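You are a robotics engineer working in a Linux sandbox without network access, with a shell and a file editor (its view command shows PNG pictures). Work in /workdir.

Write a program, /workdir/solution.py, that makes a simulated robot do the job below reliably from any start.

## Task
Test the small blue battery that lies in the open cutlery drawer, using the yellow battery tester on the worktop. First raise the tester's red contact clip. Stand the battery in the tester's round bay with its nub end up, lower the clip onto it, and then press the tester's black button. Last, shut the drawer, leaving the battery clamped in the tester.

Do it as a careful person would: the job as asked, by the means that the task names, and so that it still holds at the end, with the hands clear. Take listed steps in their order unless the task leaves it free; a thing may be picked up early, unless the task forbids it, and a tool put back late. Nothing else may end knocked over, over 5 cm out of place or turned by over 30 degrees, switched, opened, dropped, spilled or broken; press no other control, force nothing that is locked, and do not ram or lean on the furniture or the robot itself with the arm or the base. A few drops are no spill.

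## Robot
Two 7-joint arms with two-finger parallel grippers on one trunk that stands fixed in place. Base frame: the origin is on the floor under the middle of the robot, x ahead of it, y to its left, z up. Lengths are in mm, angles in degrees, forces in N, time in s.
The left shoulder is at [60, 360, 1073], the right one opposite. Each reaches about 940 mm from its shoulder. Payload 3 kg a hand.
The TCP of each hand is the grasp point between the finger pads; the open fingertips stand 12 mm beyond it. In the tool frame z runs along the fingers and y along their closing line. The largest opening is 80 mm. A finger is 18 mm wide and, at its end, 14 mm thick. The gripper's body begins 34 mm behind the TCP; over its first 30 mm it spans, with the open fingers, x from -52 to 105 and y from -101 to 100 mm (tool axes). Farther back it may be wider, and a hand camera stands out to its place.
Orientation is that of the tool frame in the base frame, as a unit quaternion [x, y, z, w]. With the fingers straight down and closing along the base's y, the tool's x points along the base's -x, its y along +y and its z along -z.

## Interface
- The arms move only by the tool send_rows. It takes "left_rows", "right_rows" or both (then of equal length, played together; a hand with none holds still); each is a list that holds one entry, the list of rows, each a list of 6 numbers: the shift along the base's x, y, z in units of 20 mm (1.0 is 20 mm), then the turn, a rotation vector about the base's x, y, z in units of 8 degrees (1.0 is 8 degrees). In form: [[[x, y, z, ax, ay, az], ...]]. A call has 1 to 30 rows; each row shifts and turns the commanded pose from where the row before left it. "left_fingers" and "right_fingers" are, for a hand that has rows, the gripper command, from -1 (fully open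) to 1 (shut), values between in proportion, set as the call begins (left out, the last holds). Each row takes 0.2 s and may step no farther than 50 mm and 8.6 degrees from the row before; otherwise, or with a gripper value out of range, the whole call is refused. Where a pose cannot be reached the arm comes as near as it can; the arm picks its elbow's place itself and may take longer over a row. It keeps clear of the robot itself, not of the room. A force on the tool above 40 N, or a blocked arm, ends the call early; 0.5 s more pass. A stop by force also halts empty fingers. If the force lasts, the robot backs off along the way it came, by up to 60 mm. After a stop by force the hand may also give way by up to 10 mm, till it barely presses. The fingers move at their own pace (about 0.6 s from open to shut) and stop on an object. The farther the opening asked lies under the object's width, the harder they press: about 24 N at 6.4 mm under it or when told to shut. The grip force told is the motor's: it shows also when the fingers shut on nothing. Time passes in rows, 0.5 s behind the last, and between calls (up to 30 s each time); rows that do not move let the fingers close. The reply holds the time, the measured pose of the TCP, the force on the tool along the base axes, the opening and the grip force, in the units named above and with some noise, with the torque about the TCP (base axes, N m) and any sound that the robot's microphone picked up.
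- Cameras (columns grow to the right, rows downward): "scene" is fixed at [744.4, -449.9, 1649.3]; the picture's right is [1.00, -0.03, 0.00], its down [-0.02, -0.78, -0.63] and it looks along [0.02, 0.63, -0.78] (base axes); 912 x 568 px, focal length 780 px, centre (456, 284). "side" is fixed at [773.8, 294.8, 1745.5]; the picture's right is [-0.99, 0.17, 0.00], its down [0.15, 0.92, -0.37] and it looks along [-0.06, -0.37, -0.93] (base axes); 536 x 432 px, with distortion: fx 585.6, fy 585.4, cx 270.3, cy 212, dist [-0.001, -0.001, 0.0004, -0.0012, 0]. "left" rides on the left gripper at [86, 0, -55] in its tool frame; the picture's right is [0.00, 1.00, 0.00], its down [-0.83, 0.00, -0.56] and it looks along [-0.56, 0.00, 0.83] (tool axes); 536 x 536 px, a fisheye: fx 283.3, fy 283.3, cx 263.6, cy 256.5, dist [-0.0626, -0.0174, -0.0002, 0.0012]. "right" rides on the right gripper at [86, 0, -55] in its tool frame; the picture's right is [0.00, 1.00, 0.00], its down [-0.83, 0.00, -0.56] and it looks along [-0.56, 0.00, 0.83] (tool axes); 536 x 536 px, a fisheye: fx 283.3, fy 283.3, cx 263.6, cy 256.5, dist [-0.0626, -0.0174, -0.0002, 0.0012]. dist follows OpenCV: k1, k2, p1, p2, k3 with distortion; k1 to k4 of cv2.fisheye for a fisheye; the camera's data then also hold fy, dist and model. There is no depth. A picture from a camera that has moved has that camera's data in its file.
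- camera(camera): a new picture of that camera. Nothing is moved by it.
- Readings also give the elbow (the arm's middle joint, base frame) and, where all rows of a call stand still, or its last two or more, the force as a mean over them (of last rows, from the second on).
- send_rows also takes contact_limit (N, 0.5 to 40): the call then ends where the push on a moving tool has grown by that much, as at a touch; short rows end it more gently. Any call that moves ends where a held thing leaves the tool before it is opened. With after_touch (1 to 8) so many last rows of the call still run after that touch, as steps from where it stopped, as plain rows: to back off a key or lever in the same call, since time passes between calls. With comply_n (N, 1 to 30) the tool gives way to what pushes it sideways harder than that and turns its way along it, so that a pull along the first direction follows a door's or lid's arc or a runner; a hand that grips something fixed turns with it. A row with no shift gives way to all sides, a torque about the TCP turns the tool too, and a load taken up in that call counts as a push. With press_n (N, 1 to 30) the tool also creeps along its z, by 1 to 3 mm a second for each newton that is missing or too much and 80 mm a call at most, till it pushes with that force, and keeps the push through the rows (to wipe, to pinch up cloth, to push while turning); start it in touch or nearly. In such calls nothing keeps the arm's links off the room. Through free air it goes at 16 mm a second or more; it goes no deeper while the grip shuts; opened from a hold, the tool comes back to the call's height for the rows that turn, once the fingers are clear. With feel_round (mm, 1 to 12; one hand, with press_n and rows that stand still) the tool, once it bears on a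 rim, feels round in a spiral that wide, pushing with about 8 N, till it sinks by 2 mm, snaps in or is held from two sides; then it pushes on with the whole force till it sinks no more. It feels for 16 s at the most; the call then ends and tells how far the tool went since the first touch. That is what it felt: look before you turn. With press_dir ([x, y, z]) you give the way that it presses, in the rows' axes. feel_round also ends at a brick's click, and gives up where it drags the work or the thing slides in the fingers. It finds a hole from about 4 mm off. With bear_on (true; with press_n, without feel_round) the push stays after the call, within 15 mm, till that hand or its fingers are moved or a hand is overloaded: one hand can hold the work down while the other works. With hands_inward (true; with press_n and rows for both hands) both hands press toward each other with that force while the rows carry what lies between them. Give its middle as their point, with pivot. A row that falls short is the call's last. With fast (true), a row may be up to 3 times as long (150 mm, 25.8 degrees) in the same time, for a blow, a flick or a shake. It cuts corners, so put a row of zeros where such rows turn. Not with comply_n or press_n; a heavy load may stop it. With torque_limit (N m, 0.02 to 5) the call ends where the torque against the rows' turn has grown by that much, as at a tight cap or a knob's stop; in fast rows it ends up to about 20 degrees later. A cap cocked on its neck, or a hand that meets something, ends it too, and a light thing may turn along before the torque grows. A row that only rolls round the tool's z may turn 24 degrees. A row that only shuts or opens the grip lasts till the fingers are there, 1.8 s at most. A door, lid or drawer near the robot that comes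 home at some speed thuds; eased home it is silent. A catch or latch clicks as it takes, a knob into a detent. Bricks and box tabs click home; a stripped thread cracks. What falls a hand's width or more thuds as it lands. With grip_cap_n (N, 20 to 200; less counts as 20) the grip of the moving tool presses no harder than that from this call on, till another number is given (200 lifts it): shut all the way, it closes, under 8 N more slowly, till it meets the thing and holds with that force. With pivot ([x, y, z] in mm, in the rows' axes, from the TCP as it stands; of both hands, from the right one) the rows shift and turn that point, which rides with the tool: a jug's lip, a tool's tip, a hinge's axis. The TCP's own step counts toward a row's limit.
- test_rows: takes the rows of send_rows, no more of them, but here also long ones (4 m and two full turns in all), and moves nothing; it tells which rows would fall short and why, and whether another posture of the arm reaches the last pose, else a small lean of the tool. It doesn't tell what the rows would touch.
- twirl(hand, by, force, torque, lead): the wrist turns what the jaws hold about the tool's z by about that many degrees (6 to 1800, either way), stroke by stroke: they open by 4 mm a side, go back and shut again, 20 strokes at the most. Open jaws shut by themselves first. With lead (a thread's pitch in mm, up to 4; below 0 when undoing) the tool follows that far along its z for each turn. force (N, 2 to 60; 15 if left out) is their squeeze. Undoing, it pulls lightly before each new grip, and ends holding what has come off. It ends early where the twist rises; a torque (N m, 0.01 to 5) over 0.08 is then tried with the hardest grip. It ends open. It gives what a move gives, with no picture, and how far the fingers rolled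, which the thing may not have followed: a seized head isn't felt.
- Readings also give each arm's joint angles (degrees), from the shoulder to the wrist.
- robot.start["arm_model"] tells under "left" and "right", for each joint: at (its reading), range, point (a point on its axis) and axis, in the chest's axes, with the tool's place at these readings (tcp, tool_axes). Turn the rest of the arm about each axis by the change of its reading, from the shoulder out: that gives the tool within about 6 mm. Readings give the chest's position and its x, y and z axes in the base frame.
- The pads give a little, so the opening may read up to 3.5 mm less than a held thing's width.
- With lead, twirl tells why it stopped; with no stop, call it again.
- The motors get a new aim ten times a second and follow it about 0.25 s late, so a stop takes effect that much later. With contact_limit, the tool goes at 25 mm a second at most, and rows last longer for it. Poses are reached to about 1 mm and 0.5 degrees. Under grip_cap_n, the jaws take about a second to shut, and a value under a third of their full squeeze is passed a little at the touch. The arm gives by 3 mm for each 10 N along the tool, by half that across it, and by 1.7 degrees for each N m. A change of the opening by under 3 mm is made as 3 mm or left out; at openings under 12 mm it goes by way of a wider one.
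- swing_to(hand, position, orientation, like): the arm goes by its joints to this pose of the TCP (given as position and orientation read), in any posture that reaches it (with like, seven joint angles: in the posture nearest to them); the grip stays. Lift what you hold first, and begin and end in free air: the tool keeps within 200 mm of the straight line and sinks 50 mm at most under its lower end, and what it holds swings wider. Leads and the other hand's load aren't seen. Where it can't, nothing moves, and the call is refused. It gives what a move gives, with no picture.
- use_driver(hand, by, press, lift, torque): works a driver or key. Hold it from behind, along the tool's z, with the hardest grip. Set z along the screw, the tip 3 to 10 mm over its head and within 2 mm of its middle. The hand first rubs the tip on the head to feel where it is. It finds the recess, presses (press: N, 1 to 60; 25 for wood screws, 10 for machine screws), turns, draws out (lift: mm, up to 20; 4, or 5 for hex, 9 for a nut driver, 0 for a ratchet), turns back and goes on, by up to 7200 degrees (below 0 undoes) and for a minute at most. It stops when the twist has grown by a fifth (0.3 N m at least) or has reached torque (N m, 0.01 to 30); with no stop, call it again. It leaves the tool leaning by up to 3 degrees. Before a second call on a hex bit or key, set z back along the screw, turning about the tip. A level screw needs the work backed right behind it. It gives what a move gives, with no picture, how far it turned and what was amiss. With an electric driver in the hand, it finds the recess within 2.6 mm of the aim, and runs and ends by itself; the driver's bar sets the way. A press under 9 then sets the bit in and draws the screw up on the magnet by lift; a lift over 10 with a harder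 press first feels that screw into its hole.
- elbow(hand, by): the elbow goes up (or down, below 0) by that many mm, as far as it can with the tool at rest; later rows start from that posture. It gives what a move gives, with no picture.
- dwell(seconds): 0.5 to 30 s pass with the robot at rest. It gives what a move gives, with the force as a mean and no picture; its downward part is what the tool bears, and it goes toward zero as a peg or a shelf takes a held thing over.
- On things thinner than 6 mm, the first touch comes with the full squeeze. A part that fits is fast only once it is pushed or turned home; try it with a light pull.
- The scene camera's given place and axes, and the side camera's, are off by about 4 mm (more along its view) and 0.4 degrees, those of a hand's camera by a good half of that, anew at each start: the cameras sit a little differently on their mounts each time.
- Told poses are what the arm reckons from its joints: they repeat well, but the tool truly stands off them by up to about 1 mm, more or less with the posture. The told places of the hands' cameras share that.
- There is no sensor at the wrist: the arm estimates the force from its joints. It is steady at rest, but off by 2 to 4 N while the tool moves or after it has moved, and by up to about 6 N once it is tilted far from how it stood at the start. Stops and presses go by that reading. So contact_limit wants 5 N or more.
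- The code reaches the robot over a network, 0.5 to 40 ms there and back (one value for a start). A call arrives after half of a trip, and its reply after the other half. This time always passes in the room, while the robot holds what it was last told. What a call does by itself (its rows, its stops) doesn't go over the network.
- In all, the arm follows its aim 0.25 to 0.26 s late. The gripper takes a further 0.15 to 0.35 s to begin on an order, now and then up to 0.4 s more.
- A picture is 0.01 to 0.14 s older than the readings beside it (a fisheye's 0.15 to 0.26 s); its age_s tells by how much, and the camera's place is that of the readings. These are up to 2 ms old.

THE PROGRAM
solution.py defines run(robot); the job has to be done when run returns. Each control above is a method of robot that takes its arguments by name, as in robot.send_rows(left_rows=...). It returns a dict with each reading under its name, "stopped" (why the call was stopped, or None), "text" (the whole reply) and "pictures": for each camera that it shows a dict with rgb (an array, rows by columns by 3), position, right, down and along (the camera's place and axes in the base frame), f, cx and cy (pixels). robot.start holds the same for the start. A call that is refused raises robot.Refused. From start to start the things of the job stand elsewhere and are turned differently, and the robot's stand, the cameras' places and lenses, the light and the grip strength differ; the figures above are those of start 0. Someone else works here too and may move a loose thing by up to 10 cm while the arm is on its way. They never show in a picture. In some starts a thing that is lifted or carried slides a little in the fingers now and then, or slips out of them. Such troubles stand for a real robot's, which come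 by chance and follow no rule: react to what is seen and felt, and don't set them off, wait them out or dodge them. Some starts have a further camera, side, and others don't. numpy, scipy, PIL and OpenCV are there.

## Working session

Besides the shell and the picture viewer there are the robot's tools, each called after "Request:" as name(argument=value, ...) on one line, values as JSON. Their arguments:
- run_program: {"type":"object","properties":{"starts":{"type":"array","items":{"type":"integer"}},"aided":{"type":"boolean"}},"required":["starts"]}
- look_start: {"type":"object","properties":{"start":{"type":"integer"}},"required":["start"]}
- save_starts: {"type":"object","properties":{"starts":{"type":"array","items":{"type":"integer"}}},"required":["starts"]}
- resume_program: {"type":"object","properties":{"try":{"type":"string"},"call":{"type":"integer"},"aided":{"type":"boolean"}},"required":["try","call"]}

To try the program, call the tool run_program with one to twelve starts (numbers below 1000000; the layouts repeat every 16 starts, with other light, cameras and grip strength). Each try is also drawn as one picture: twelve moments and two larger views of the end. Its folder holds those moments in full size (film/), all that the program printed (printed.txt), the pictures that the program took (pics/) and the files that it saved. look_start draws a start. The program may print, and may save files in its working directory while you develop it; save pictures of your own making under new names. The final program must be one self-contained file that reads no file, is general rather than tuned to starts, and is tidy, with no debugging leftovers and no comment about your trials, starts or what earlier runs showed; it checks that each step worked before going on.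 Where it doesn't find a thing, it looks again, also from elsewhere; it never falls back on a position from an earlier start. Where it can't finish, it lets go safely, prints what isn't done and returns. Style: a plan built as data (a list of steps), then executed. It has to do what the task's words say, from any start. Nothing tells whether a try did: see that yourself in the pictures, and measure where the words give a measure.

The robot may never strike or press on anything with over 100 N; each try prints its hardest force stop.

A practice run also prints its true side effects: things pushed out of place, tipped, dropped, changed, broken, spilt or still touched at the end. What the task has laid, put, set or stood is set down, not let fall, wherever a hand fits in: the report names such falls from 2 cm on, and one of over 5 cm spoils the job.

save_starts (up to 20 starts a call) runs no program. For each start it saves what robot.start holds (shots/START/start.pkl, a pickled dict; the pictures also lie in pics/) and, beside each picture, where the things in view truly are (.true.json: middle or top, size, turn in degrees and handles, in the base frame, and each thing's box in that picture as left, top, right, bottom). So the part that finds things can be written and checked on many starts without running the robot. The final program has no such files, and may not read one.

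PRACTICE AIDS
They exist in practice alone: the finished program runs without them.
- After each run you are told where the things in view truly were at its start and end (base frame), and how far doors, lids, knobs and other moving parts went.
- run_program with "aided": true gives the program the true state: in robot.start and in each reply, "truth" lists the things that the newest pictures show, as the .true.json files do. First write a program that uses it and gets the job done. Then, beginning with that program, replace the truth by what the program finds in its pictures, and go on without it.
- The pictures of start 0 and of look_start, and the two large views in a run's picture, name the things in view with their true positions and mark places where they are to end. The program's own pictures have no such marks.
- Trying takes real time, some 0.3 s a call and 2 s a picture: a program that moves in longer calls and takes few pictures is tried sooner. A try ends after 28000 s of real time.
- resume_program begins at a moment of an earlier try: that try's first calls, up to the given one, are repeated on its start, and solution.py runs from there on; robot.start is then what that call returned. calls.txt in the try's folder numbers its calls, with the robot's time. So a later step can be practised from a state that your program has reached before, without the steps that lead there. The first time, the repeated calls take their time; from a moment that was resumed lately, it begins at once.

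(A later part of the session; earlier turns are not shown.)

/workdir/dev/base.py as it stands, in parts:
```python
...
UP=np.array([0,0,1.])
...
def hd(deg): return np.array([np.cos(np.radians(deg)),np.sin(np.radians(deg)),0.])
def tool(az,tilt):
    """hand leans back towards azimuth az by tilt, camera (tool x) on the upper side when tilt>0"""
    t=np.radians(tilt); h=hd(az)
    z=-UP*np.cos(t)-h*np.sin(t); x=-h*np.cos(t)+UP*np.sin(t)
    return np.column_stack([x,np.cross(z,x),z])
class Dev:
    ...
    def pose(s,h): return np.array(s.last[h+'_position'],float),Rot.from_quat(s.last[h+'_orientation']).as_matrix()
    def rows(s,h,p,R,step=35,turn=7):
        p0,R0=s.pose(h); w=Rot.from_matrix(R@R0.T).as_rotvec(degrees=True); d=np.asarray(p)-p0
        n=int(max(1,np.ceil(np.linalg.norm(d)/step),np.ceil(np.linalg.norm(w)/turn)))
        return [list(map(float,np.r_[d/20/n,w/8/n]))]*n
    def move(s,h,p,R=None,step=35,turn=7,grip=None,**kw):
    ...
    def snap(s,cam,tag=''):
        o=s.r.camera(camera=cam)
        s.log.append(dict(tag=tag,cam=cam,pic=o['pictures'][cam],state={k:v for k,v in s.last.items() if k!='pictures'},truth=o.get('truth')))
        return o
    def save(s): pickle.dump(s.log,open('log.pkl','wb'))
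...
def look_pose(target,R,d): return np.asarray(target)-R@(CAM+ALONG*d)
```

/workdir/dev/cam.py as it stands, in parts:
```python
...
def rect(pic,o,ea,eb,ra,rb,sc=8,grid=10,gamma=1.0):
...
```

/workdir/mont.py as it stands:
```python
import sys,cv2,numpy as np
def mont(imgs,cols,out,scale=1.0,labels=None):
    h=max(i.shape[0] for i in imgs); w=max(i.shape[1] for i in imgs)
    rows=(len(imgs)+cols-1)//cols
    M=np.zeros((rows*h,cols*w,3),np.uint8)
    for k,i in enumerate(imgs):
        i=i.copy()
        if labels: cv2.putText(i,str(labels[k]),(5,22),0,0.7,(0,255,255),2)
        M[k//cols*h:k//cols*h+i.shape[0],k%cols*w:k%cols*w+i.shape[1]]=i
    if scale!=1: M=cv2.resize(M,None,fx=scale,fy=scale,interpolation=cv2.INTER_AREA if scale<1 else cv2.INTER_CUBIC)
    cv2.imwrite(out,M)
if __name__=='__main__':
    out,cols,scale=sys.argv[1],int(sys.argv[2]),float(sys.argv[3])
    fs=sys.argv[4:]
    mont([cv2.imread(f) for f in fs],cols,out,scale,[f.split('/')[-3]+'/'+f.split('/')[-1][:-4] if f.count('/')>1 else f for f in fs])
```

View /workdir/v/a.png

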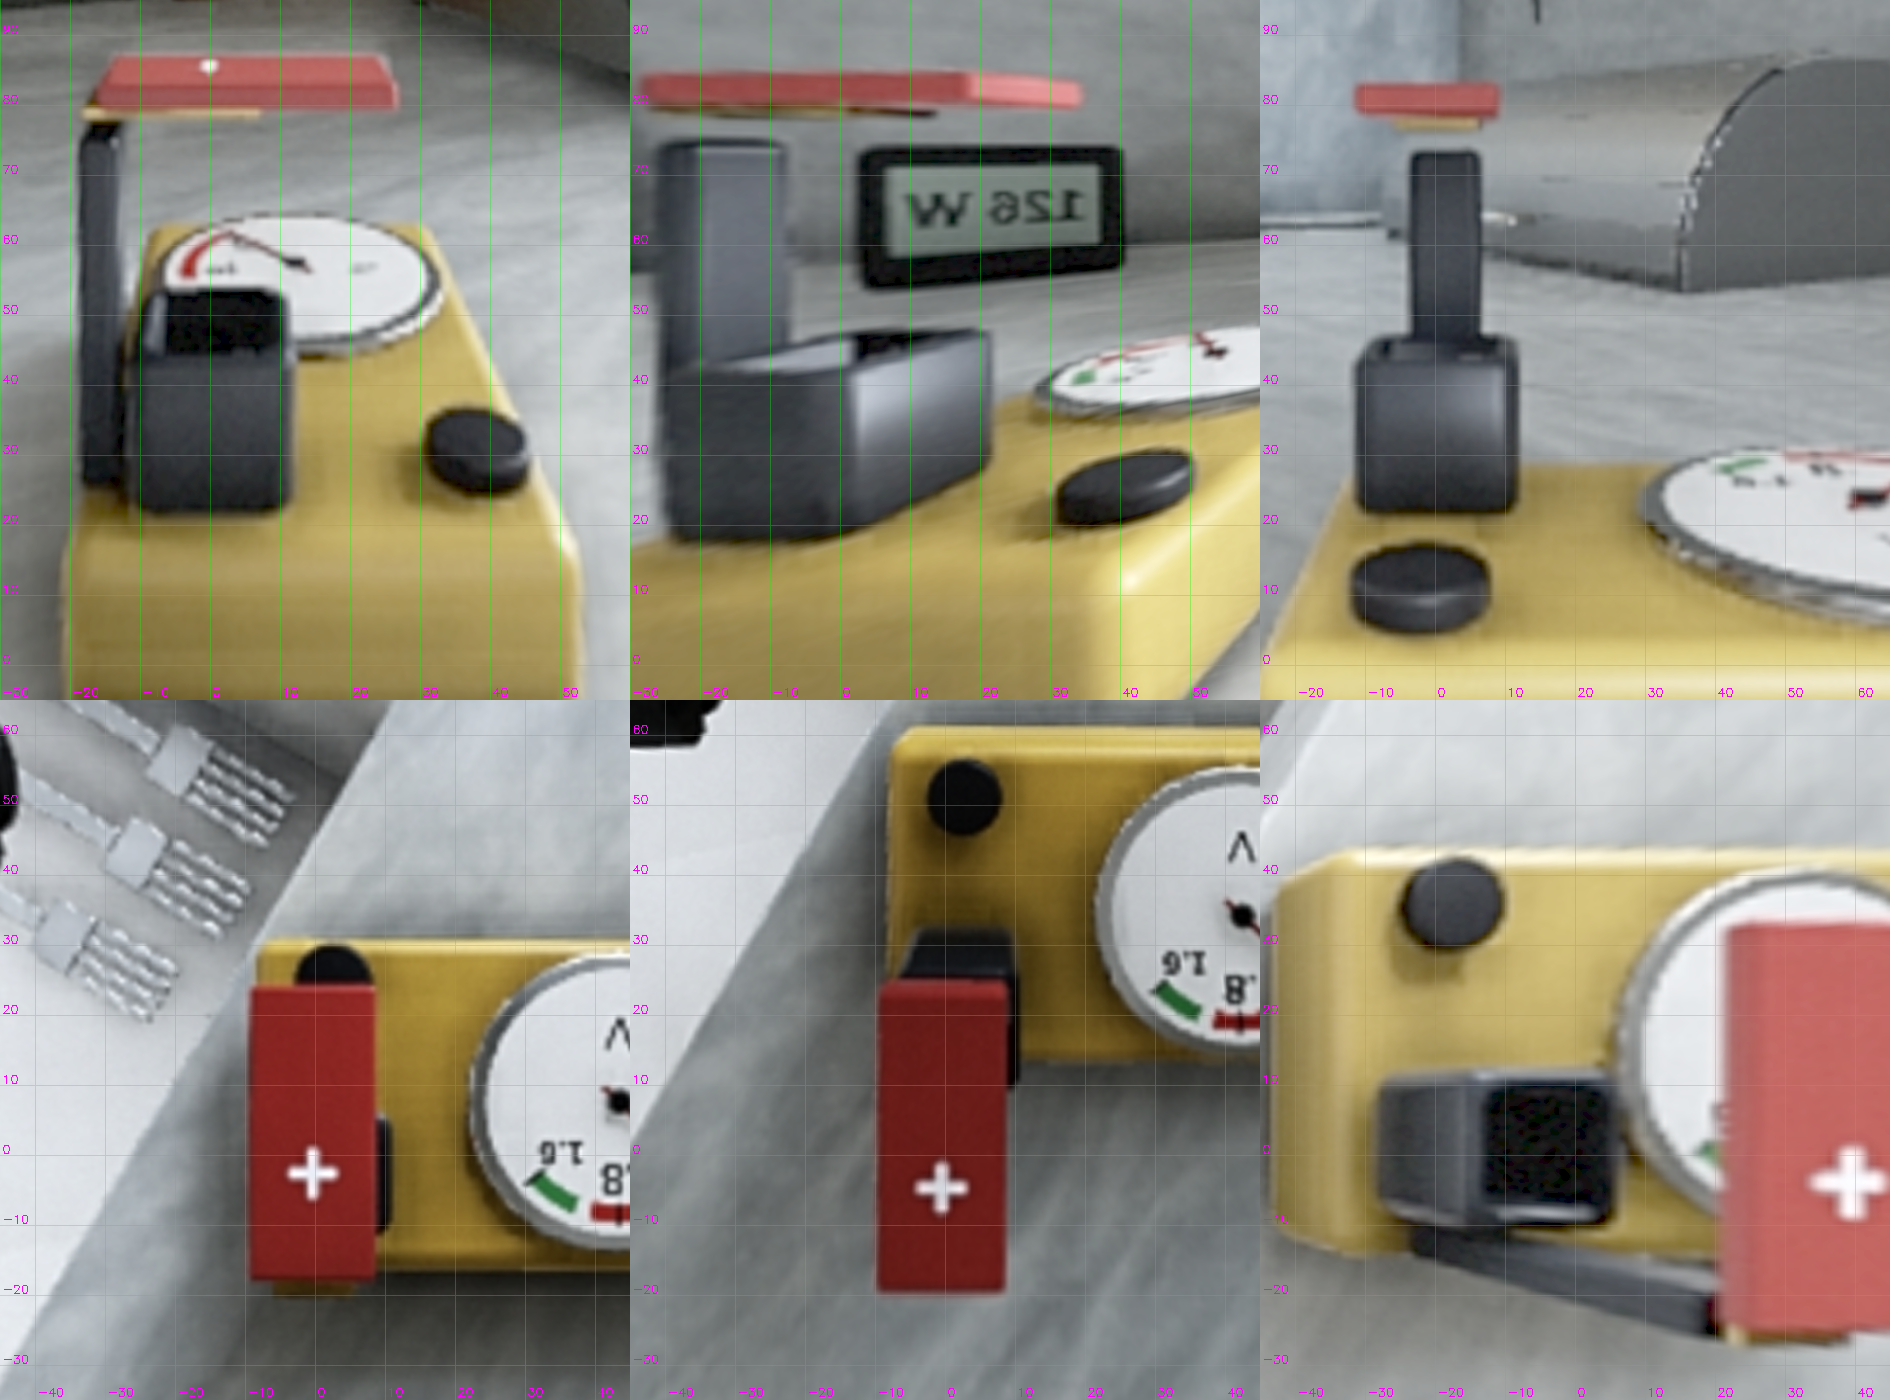

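View /workdir/v/b.png

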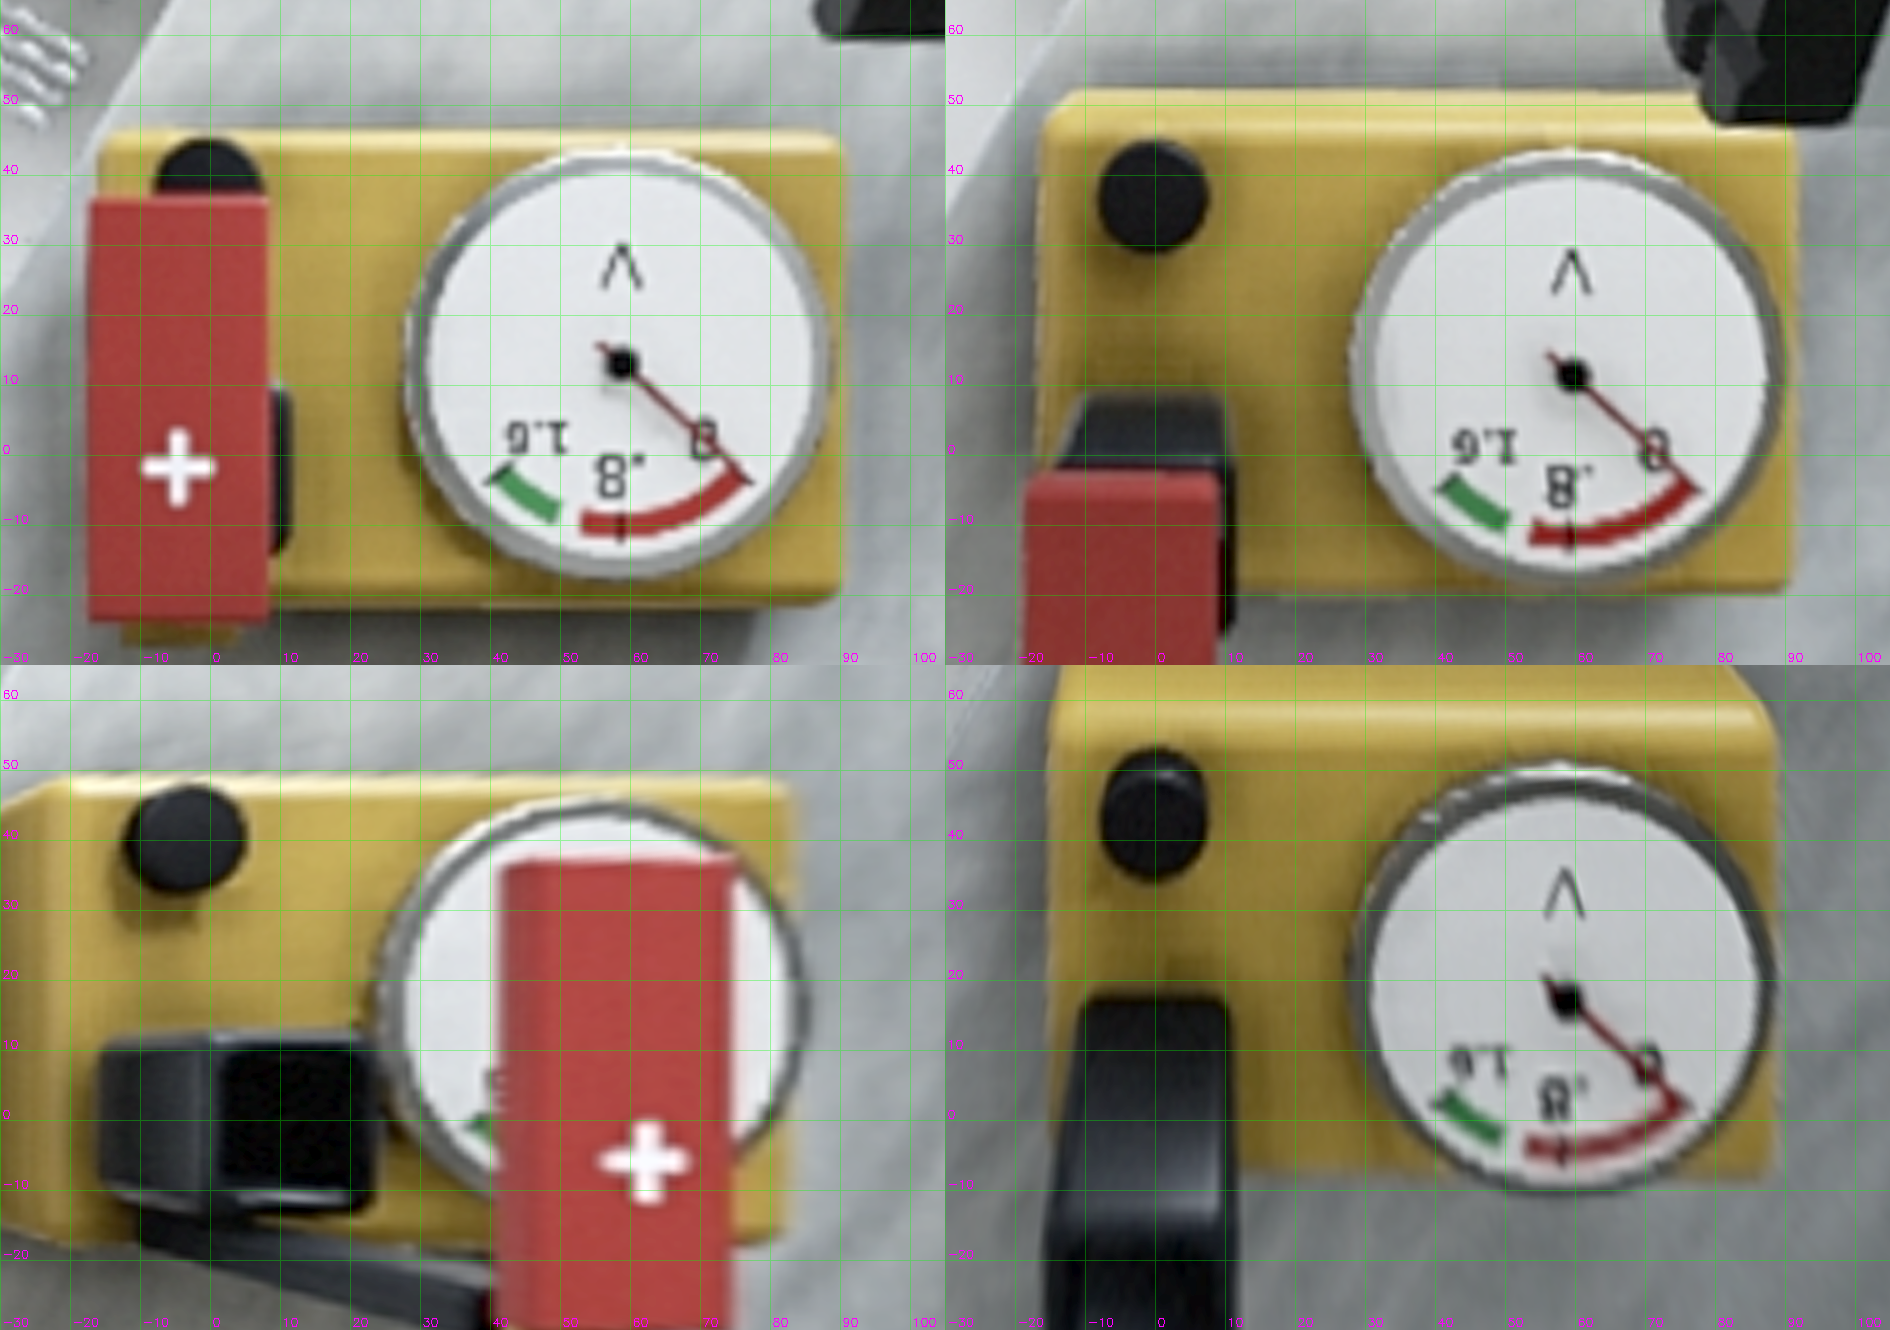

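```bash
cd /workdir/dev; cat > m2.py <<'E'
from cam import *
L=pickle.load(open('../runs/002_start3/log.pkl','rb'))
ims=[]
for i,ax in [(8,0),(6,1)]:
    l=L[i]; p=np.array(l['state']['left_position']); R=Rot.from_quat(l['state']['left_orientation']).as_matrix()
    ims.append(rect(l['pic'],p,R[:,ax],-R[:,2],(-120,120),(-25,260),3.6,gamma=.8))
mont(ims,2,'../v/a.png')
ims=[cv2.resize(L[i]['pic']['rgb'][300:470,x:x+300,::-1],None,fx=3.2,fy=3.2,interpolation=cv2.INTER_CUBIC) for i,x in [(7,115),(9,115),(17,50),(1,200)]]
mont([((i/255)**.6*255).astype(np.uint8) for i in ims],2,'../v/b.png')
X=np.array([1.,0,0]);Y=np.array([0,1.,0])
ims=[rect(L[9]['pic'],np.array([0,0,z]),X,Y,(420,820),(-330,250),2,grid=20,gamma=1.3) for z in (860.,910)]
mont(ims,2,'../v/c.png')
E
python3 m2.py
```

```text
(no output)
```

View /workdir/v/a.png

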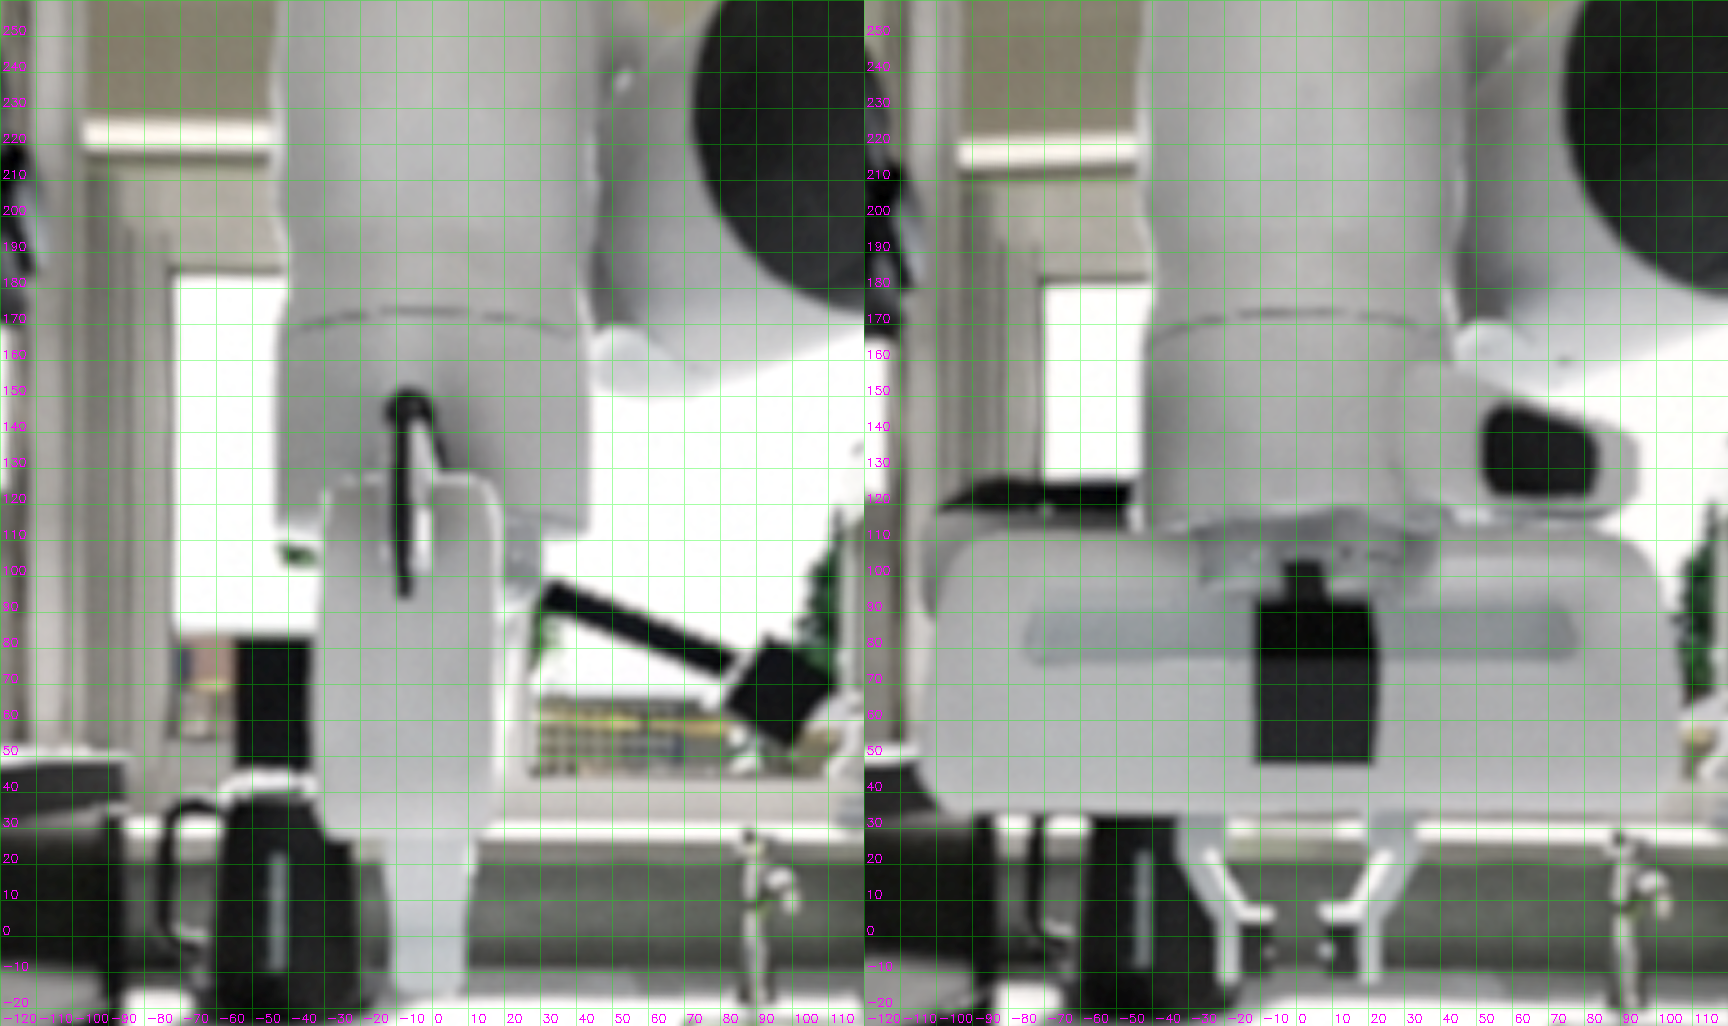

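View /workdir/v/b.png

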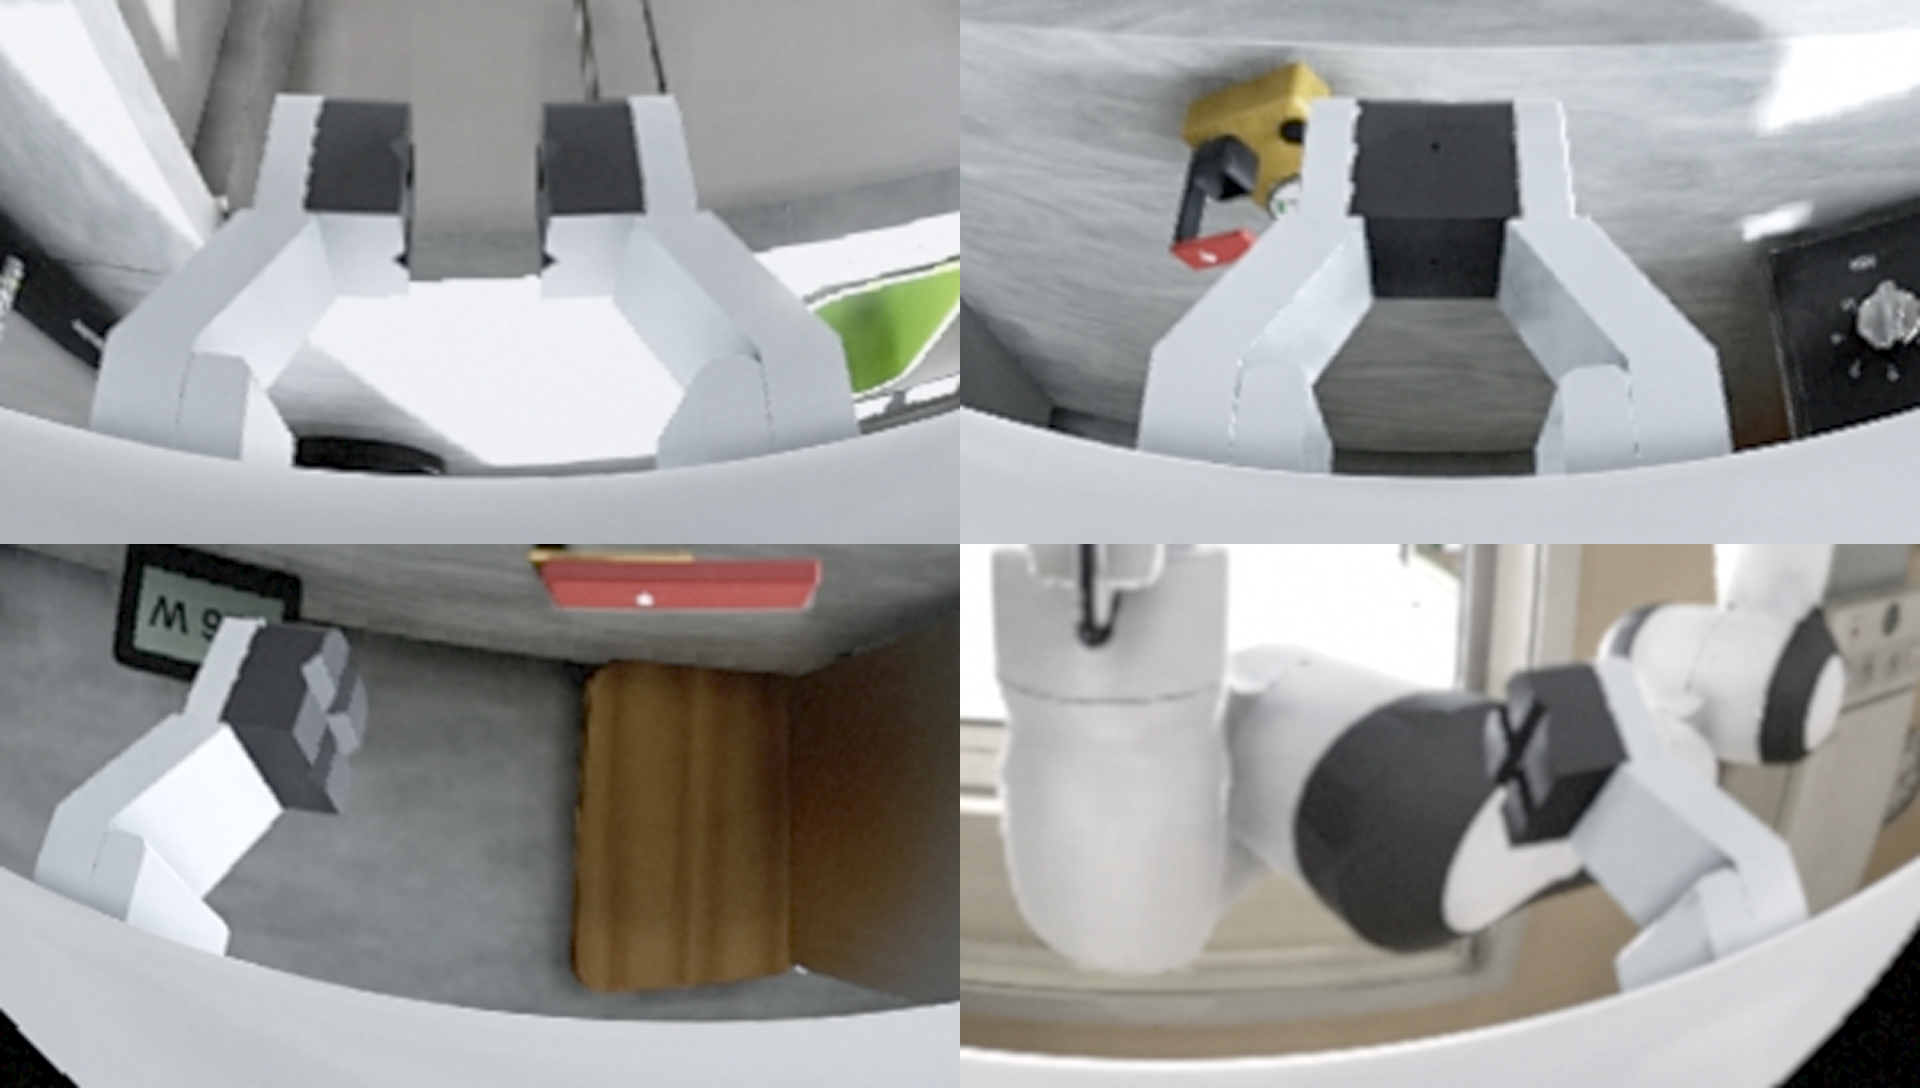

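View /workdir/v/c.png

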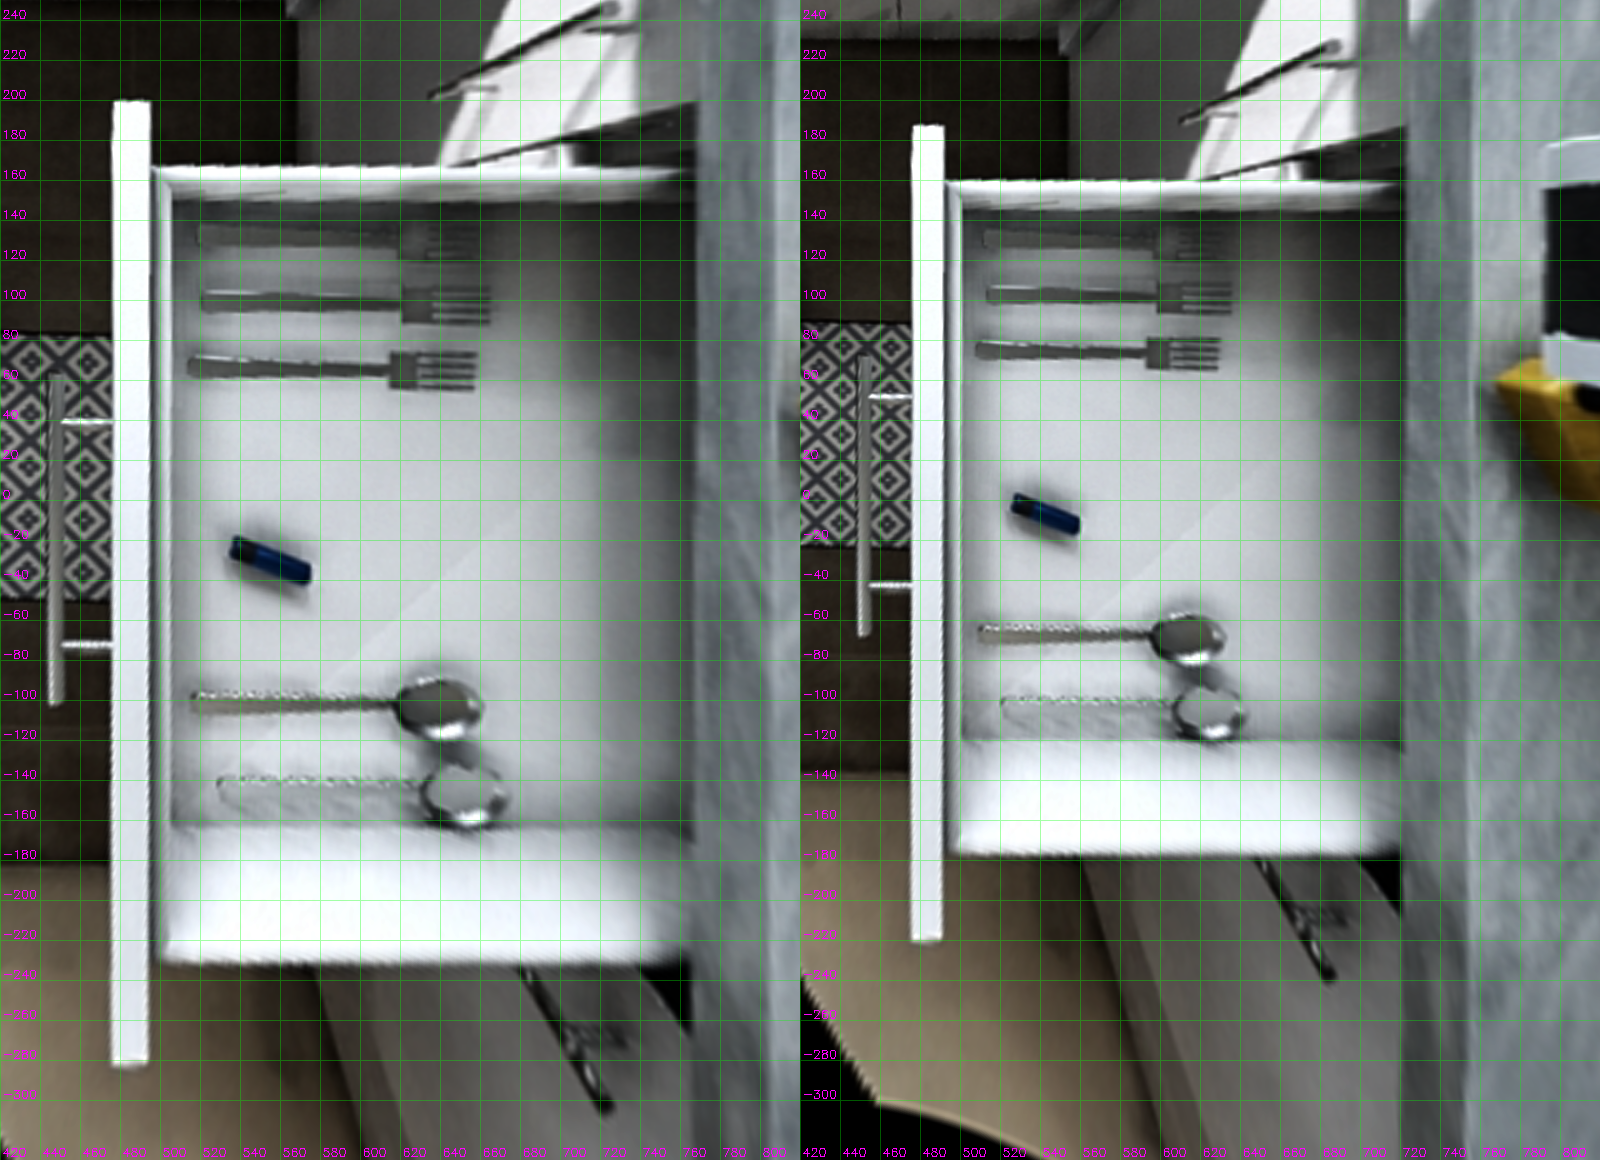

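```bash
cd /workdir; cat > dev/e2.py <<'E'
def path(D,h,poses,**kw):
    p0,R0=D.pose(h); rows=[]
    for p,R in poses:
        w=Rot.from_matrix(R@R0.T).as_rotvec(degrees=True); rows.append(list(map(float,np.r_[(p-p0)/20,w/8]))); p0,R0=p,R
    D.last=D.r.send_rows(**{h+'_rows':[rows]},**kw)
    print('path',D.last['stopped'],D.pose(h)[0]-p0,D.last[h+'_force'],[l for l in D.last['text'].split('\n') if 'sound' in l or 'hear' in l])
def state(D,cam='right'):
    o=D.snap(cam)
    print('   ',[(t['name'][-6:],t.get('now',t.get('centre',t.get('top'))),t.get('yaw'),t.get('tilt')) for t in o['truth'] if 'tester' in t['name'] or 'cell' in t['name']])
def run(robot):
    D=Dev(robot)
    bay=np.array([805,26,940.]); o=bay-30*UP; u=hd(30); v=hd(120)
    T=lambda a,b,c:o+a*u+b*v+c*UP
    R=tool(30,-50); D.move('right',look_pose(T(0,0,70),R,230),R,grip=0)
    state(D)
    R=tool(60,30); D.move('left',T(0,110,150),R,grip=0)
    R=tool(120,60); D.move('left',T(0,70,80),R)
    C=R@np.array([9,0,12.])
    arc=lambda f,r=31:T(0,-16+r*np.cos(np.radians(f)),81+r*np.sin(np.radians(f)))-C
    D.move('left',arc(-20)+15*v); D.move('left',arc(-20)); state(D)
    for a,b in [(-20,10),(10,30),(30,60),(60,80),(80,105)]:
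        path(D,'left',[(arc(f),R) for f in np.linspace(a,b,7)[1:]],contact_limit=10); state(D)
        if b in(30,60,80):
            D.move('left',arc(b-20)); state(D); D.move('left',arc(b))
    D.move('left',arc(105)+50*v); state(D); D.snap('left'); D.snap('scene')
    D.save()
E
cat dev/base.py dev/e2.py > solution.py
```

```text
(no output)
```

Request:
run_program(starts=[3], aided=true)

```text
start 3: the program ran to its end; ended at 25 s after 30 calls; force stops 0; side effects: none; picture: runs/003_start3/film.png
truly, at the start (base frame, mm): battery tester contact clip middle [803.0, 29.0, 993.0], turned to -0.0 degrees (shut 0.0, open 110.0); alkaline cell middle [577.0, -66.0, 785.0], turned 159.0 degrees; battery tester bay top [805.0, 26.0, 940.0], turned -150.0 degrees; battery tester button middle [785.0, 60.0, 939.0], slid to -0.0 (shut 0.0, open 2.0); galley top drawer middle [678.0, -41.0, 792.0], slid to 300.0 (shut 0.0, open 377.0); microwave power dial middle [901.0, 367.0, 1094.0], turned to 180.0 degrees (shut 0.0, open 180.0); microwave timer dial middle [901.0, 367.0, 1002.0], turned to 0.0 degrees (shut 0.0, open 300.0); battery tester needle middle [856.0, 66.0, 940.0], turned to 0.0 degrees (shut 0.0, open 96.0); battery tester middle [830.0, 58.0, 948.0], turned -150.0 degrees; microwave door middle [883.0, 583.0, 1044.0], turned to 0.0 degrees (shut 0.0, open 100.0); fork middle [622.0, 132.0, 780.0], turned -92.0 degrees; fork middle [625.0, 92.0, 780.0], turned -91.0 degrees
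truly, at the end (base frame, mm): battery tester contact clip middle [817.0, 5.0, 1010.0], turned to 104.5 degrees (shut 0.0, open 110.0); alkaline cell middle [577.0, -66.0, 785.0], turned 159.0 degrees; battery tester bay top [805.0, 26.0, 940.0], turned -150.0 degrees; battery tester button middle [785.0, 59.0, 939.0], slid to -0.0 (shut 0.0, open 2.0); galley top drawer middle [678.0, -41.0, 792.0], slid to 300.0 (shut 0.0, open 377.0); battery tester middle [830.0, 58.0, 948.0], turned -150.0 degrees; battery tester needle middle [856.0, 66.0, 940.0], turned to 0.0 degrees (shut 0.0, open 96.0); fork middle [617.0, 51.0, 780.0], turned -91.0 degrees; dessert spoon middle [617.0, -158.0, 783.0], turned -89.0 degrees; fork middle [625.0, 92.0, 780.0], turned -91.0 degrees; fork middle [622.0, 132.0, 780.0], turned -92.0 degrees; dessert spoon middle [633.0, -211.0, 783.0], turned -89.0 degrees; microwave timer dial middle [901.0, 367.0, 1002.0], turned to 0.0 degrees (shut 0.0, open 300.0); microwave power dial middle [901.0, 367.0, 1094.0], turned to 180.0 degrees (shut 0.0, open 180.0); galley second drawer middle [978.0, -41.0, 673.0], slid to 0.0 (shut 0.0, open 377.0); energy monitor middle [1216.0, -50.0, 949.0], turned -98.0 degrees
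truly, parts that move: battery tester contact clip turns from 0 (shut) to 110 (open) degrees: -0 at the start, -0 to 104.5 on the way, 104.5 at the end; battery tester button slides from 0 (shut) to 2 (open) mm: -0 at the start, -0 to -0 on the way, -0 at the end; galley top drawer slides from 0 (shut) to 377 (open) mm: 300 at the start, 300 to 300 on the way, 300 at the end; microwave power dial turns from 0 (shut) to 180 (open) degrees: 180 at the start, 180 to 180 on the way, 180 at the end; microwave timer dial turns from 0 (shut) to 300 (open) degrees: 0 at the start, 0 to 0 on the way, 0 at the end; battery tester needle turns from 0 (shut) to 96 (open) degrees: 0 at the start, 0 to 0 on the way, 0 at the end; microwave door turns from 0 (shut) to 100 (open) degrees: 0 at the start, 0 to 0 on the way, 0 at the end; galley second drawer slides from 0 (shut) to 377 (open) mm: 0 at the start, 0 to 0 on the way, 0 at the end
e), ('button', -0.0, None, None), ('tester', [830.0, 58.0, 948.0], -150.0, 0), ('needle', 0.0, None, None)]
left t 15.9 at [ 792.3   49.1 1004.3] err [ 0.17  0.81 -0.41] 0.23 F [0.0, 0.3, 0.0] w 0.0 27.9 J [6.9, 36.7, 17.4, 89.4, 77.0, 27.2, 73.1]
path None [ 0.1  -0.16 -0.25] [-0.3, 0.2, 1.1] []
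    [('t clip', 58.7, None, None), ('e cell', [577.0, -66.0, 785.0], 159.0, 0), ('er bay', [805.0, 26.0, 940.0], -150.0, None), ('button', -0.0, None, None), ('tester', [830.0, 58.0, 948.0], -150.0, 0), ('needle', 0.0, None, None)]
left t 18.4 at [ 792.7   45.1 1010. ] err [-0.98 -0.51  0.87] 0.16 F [-0.2, -0.6, 1.4] w 0.0 27.8 J [6.9, 36.6, 17.6, 88.9, 77.0, 27.2, 73.5]
    [('t clip', 59.3, None, None), ('e cell', [577.0, -66.0, 785.0], 159.0, 0), ('er bay', [805.0, 26.0, 940.0], -150.0, None), ('button', -0.0, None, None), ('tester', [830.0, 58.0, 948.0], -150.0, 0), ('needle', 0.0, None, None)]
left t 19.1 at [ 798.    39.5 1015. ] err [ 0.2   1.04 -1.05] 0.16 F [-1.0, -0.1, 0.8] w 0.0 28.5 J [7.9, 37.3, 17.0, 87.2, 75.3, 27.2, 75.8]
path None [ 0.84 -1.    0.77] [0.0, 0.0, 0.4] []
    [('t clip', 80.9, None, None), ('e cell', [577.0, -66.0, 785.0], 159.0, 0), ('er bay', [805.0, 26.0, 940.0], -150.0, None), ('button', -0.0, None, None), ('tester', [830.0, 58.0, 948.0], -150.0, 0), ('needle', 0.0, None, None)]
left t 21.6 at [ 797.1   38.1 1016.4] err [-0.7  -0.36  0.35] 0.16 F [0.0, -1.0, 1.3] w 0.0 28.0 J [8.2, 37.1, 16.9, 87.4, 74.9, 26.9, 76.2]
    [('t clip', 80.9, None, None), ('e cell', [577.0, -66.0, 785.0], 159.0, 0), ('er bay', [805.0, 26.0, 940.0], -150.0, None), ('button', -0.0, None, None), ('tester', [830.0, 58.0, 948.0], -150.0, 0), ('needle', 0.0, None, None)]
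left t 22.4 at [ 803.    30.2 1019.5] err [ 0.14  0.5  -0.23] 0.16 F [-0.6, -0.3, 1.3] w 0.0 27.7 J [9.4, 38.3, 16.3, 85.1, 73.2, 26.9, 78.4]
path None [ 0.13 -0.09 -0.35] [-1.6, 0.3, 1.2] []
    [('t clip', 104.5, None, None), ('e cell', [577.0, -66.0, 785.0], 159.0, 0), ('er bay', [805.0, 26.0, 940.0], -150.0, None), ('button', -0.0, None, None), ('needle', 0.0, None, None), ('tester', [830.0, 58.0, 948.0], -150.0, 0)]
left t 25.1 at [ 784.4   61.3 1018.4] err [-0.17 -0.09 -0.75] 0.34 F [-0.3, -1.4, 0.5] w 0.0 27.9 J [5.1, 33.6, 18.1, 92.4, 78.0, 28.2, 72.3]
    [('t clip', 104.5, None, None), ('e cell', [577.0, -66.0, 785.0], 159.0, 0), ('er bay', [805.0, 26.0, 940.0], -150.0, None), ('button', -0.0, None, None), ('tester', [830.0, 58.0, 948.0], -150.0, 0), ('needle', 0.0, None, None)]
```

```bash
cd /workdir; cut -c1-130 runs/003_start3/printed.txt | head -24; P=runs/003_start3/pics; python3 mont.py v/a.png 3 1.2 $(ls $P/0*_right.png | sed -n '3p;5p;9p;12p') $(ls $P/0*_left.png | tail -1)
```

```text
right t 2.7 at [ 690.1  -39.3 1033.2] err [-1.09  0.41 -0.49] 0.23 F [2.4, 1.0, -2.6] w 0.0 26.8 J [15.8, 20.0, 10.2, 120.7, -7.7,
    [('t clip', -0.0, None, None), ('e cell', [577.0, -66.0, 785.0], 159.0, 0), ('er bay', [805.0, 26.0, 940.0], -150.0, None), ('
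left t 5.4 at [ 749.5  120.8 1060.3] err [-0.5  -0.46  0.3 ] 0.12 F [0.3, 0.3, 1.5] w 0.0 27.7 J [7.9, 43.6, 6.2, 57.4, 24.3, 89.1
left t 7.9 at [769.6  88.2 988.8] err [-0.4   1.58 -1.2 ] 0.28 F [-1.4, -0.7, 2.1] w 0.0 28.0 J [2.2, 32.6, 18.7, 97.4, 83.0, 28.9
left t 9.4 at [783.2  63.8 979.5] err [-0.29  0.54  0.9 ] 0.16 F [-0.2, 0.1, 1.5] w 0.0 28.1 J [4.7, 36.8, 18.5, 92.3, 81.2, 27.2,
left t 10.1 at [790.5  50.4 979.1] err [-0.49  0.13  0.5 ] 0.18 F [0.9, -1.0, 0.6] w 0.0 28.5 J [6.3, 38.7, 18.1, 89.4, 79.6, 26.4
    [('t clip', -0.0, None, None), ('e cell', [577.0, -66.0, 785.0], 159.0, 0), ('er bay', [805.0, 26.0, 940.0], -150.0, None), ('
path None [ 0.61 -1.48 -0.19] [0.1, -0.7, 0.7] []
    [('t clip', 15.6, None, None), ('e cell', [577.0, -66.0, 785.0], 159.0, 0), ('er bay', [805.0, 26.0, 940.0], -150.0, None), ('
path None [-0.03  0.51 -0.81] [-1.1, -0.3, 0.6] []
    [('t clip', 27.9, None, None), ('e cell', [577.0, -66.0, 785.0], 159.0, 0), ('er bay', [805.0, 26.0, 940.0], -150.0, None), ('
left t 15.1 at [790.4  51.  995.4] err [ 0.11 -0.48  0.81] 0.2 F [0.1, -0.9, 1.2] w 0.0 27.9 J [6.4, 37.1, 17.9, 89.8, 78.4, 26.9,
    [('t clip', 27.9, None, None), ('e cell', [577.0, -66.0, 785.0], 159.0, 0), ('er bay', [805.0, 26.0, 940.0], -150.0, None), ('
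left t 15.9 at [ 792.3   49.1 1004.3] err [ 0.17  0.81 -0.41] 0.23 F [0.0, 0.3, 0.0] w 0.0 27.9 J [6.9, 36.7, 17.4, 89.4, 77.0, 27
path None [ 0.1  -0.16 -0.25] [-0.3, 0.2, 1.1] []
    [('t clip', 58.7, None, None), ('e cell', [577.0, -66.0, 785.0], 159.0, 0), ('er bay', [805.0, 26.0, 940.0], -150.0, None), ('
left t 18.4 at [ 792.7   45.1 1010. ] err [-0.98 -0.51  0.87] 0.16 F [-0.2, -0.6, 1.4] w 0.0 27.8 J [6.9, 36.6, 17.6, 88.9, 77.0, 
    [('t clip', 59.3, None, None), ('e cell', [577.0, -66.0, 785.0], 159.0, 0), ('er bay', [805.0, 26.0, 940.0], -150.0, None), ('
left t 19.1 at [ 798.    39.5 1015. ] err [ 0.2   1.04 -1.05] 0.16 F [-1.0, -0.1, 0.8] w 0.0 28.5 J [7.9, 37.3, 17.0, 87.2, 75.3, 
path None [ 0.84 -1.    0.77] [0.0, 0.0, 0.4] []
    [('t clip', 80.9, None, None), ('e cell', [577.0, -66.0, 785.0], 159.0, 0), ('er bay', [805.0, 26.0, 940.0], -150.0, None), ('
left t 21.6 at [ 797.1   38.1 1016.4] err [-0.7  -0.36  0.35] 0.16 F [0.0, -1.0, 1.3] w 0.0 28.0 J [8.2, 37.1, 16.9, 87.4, 74.9, 2
    [('t clip', 80.9, None, None), ('e cell', [577.0, -66.0, 785.0], 159.0, 0), ('er bay', [805.0, 26.0, 940.0], -150.0, None), ('
left t 22.4 at [ 803.    30.2 1019.5] err [ 0.14  0.5  -0.23] 0.16 F [-0.6, -0.3, 1.3] w 0.0 27.7 J [9.4, 38.3, 16.3, 85.1, 73.2, 
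```

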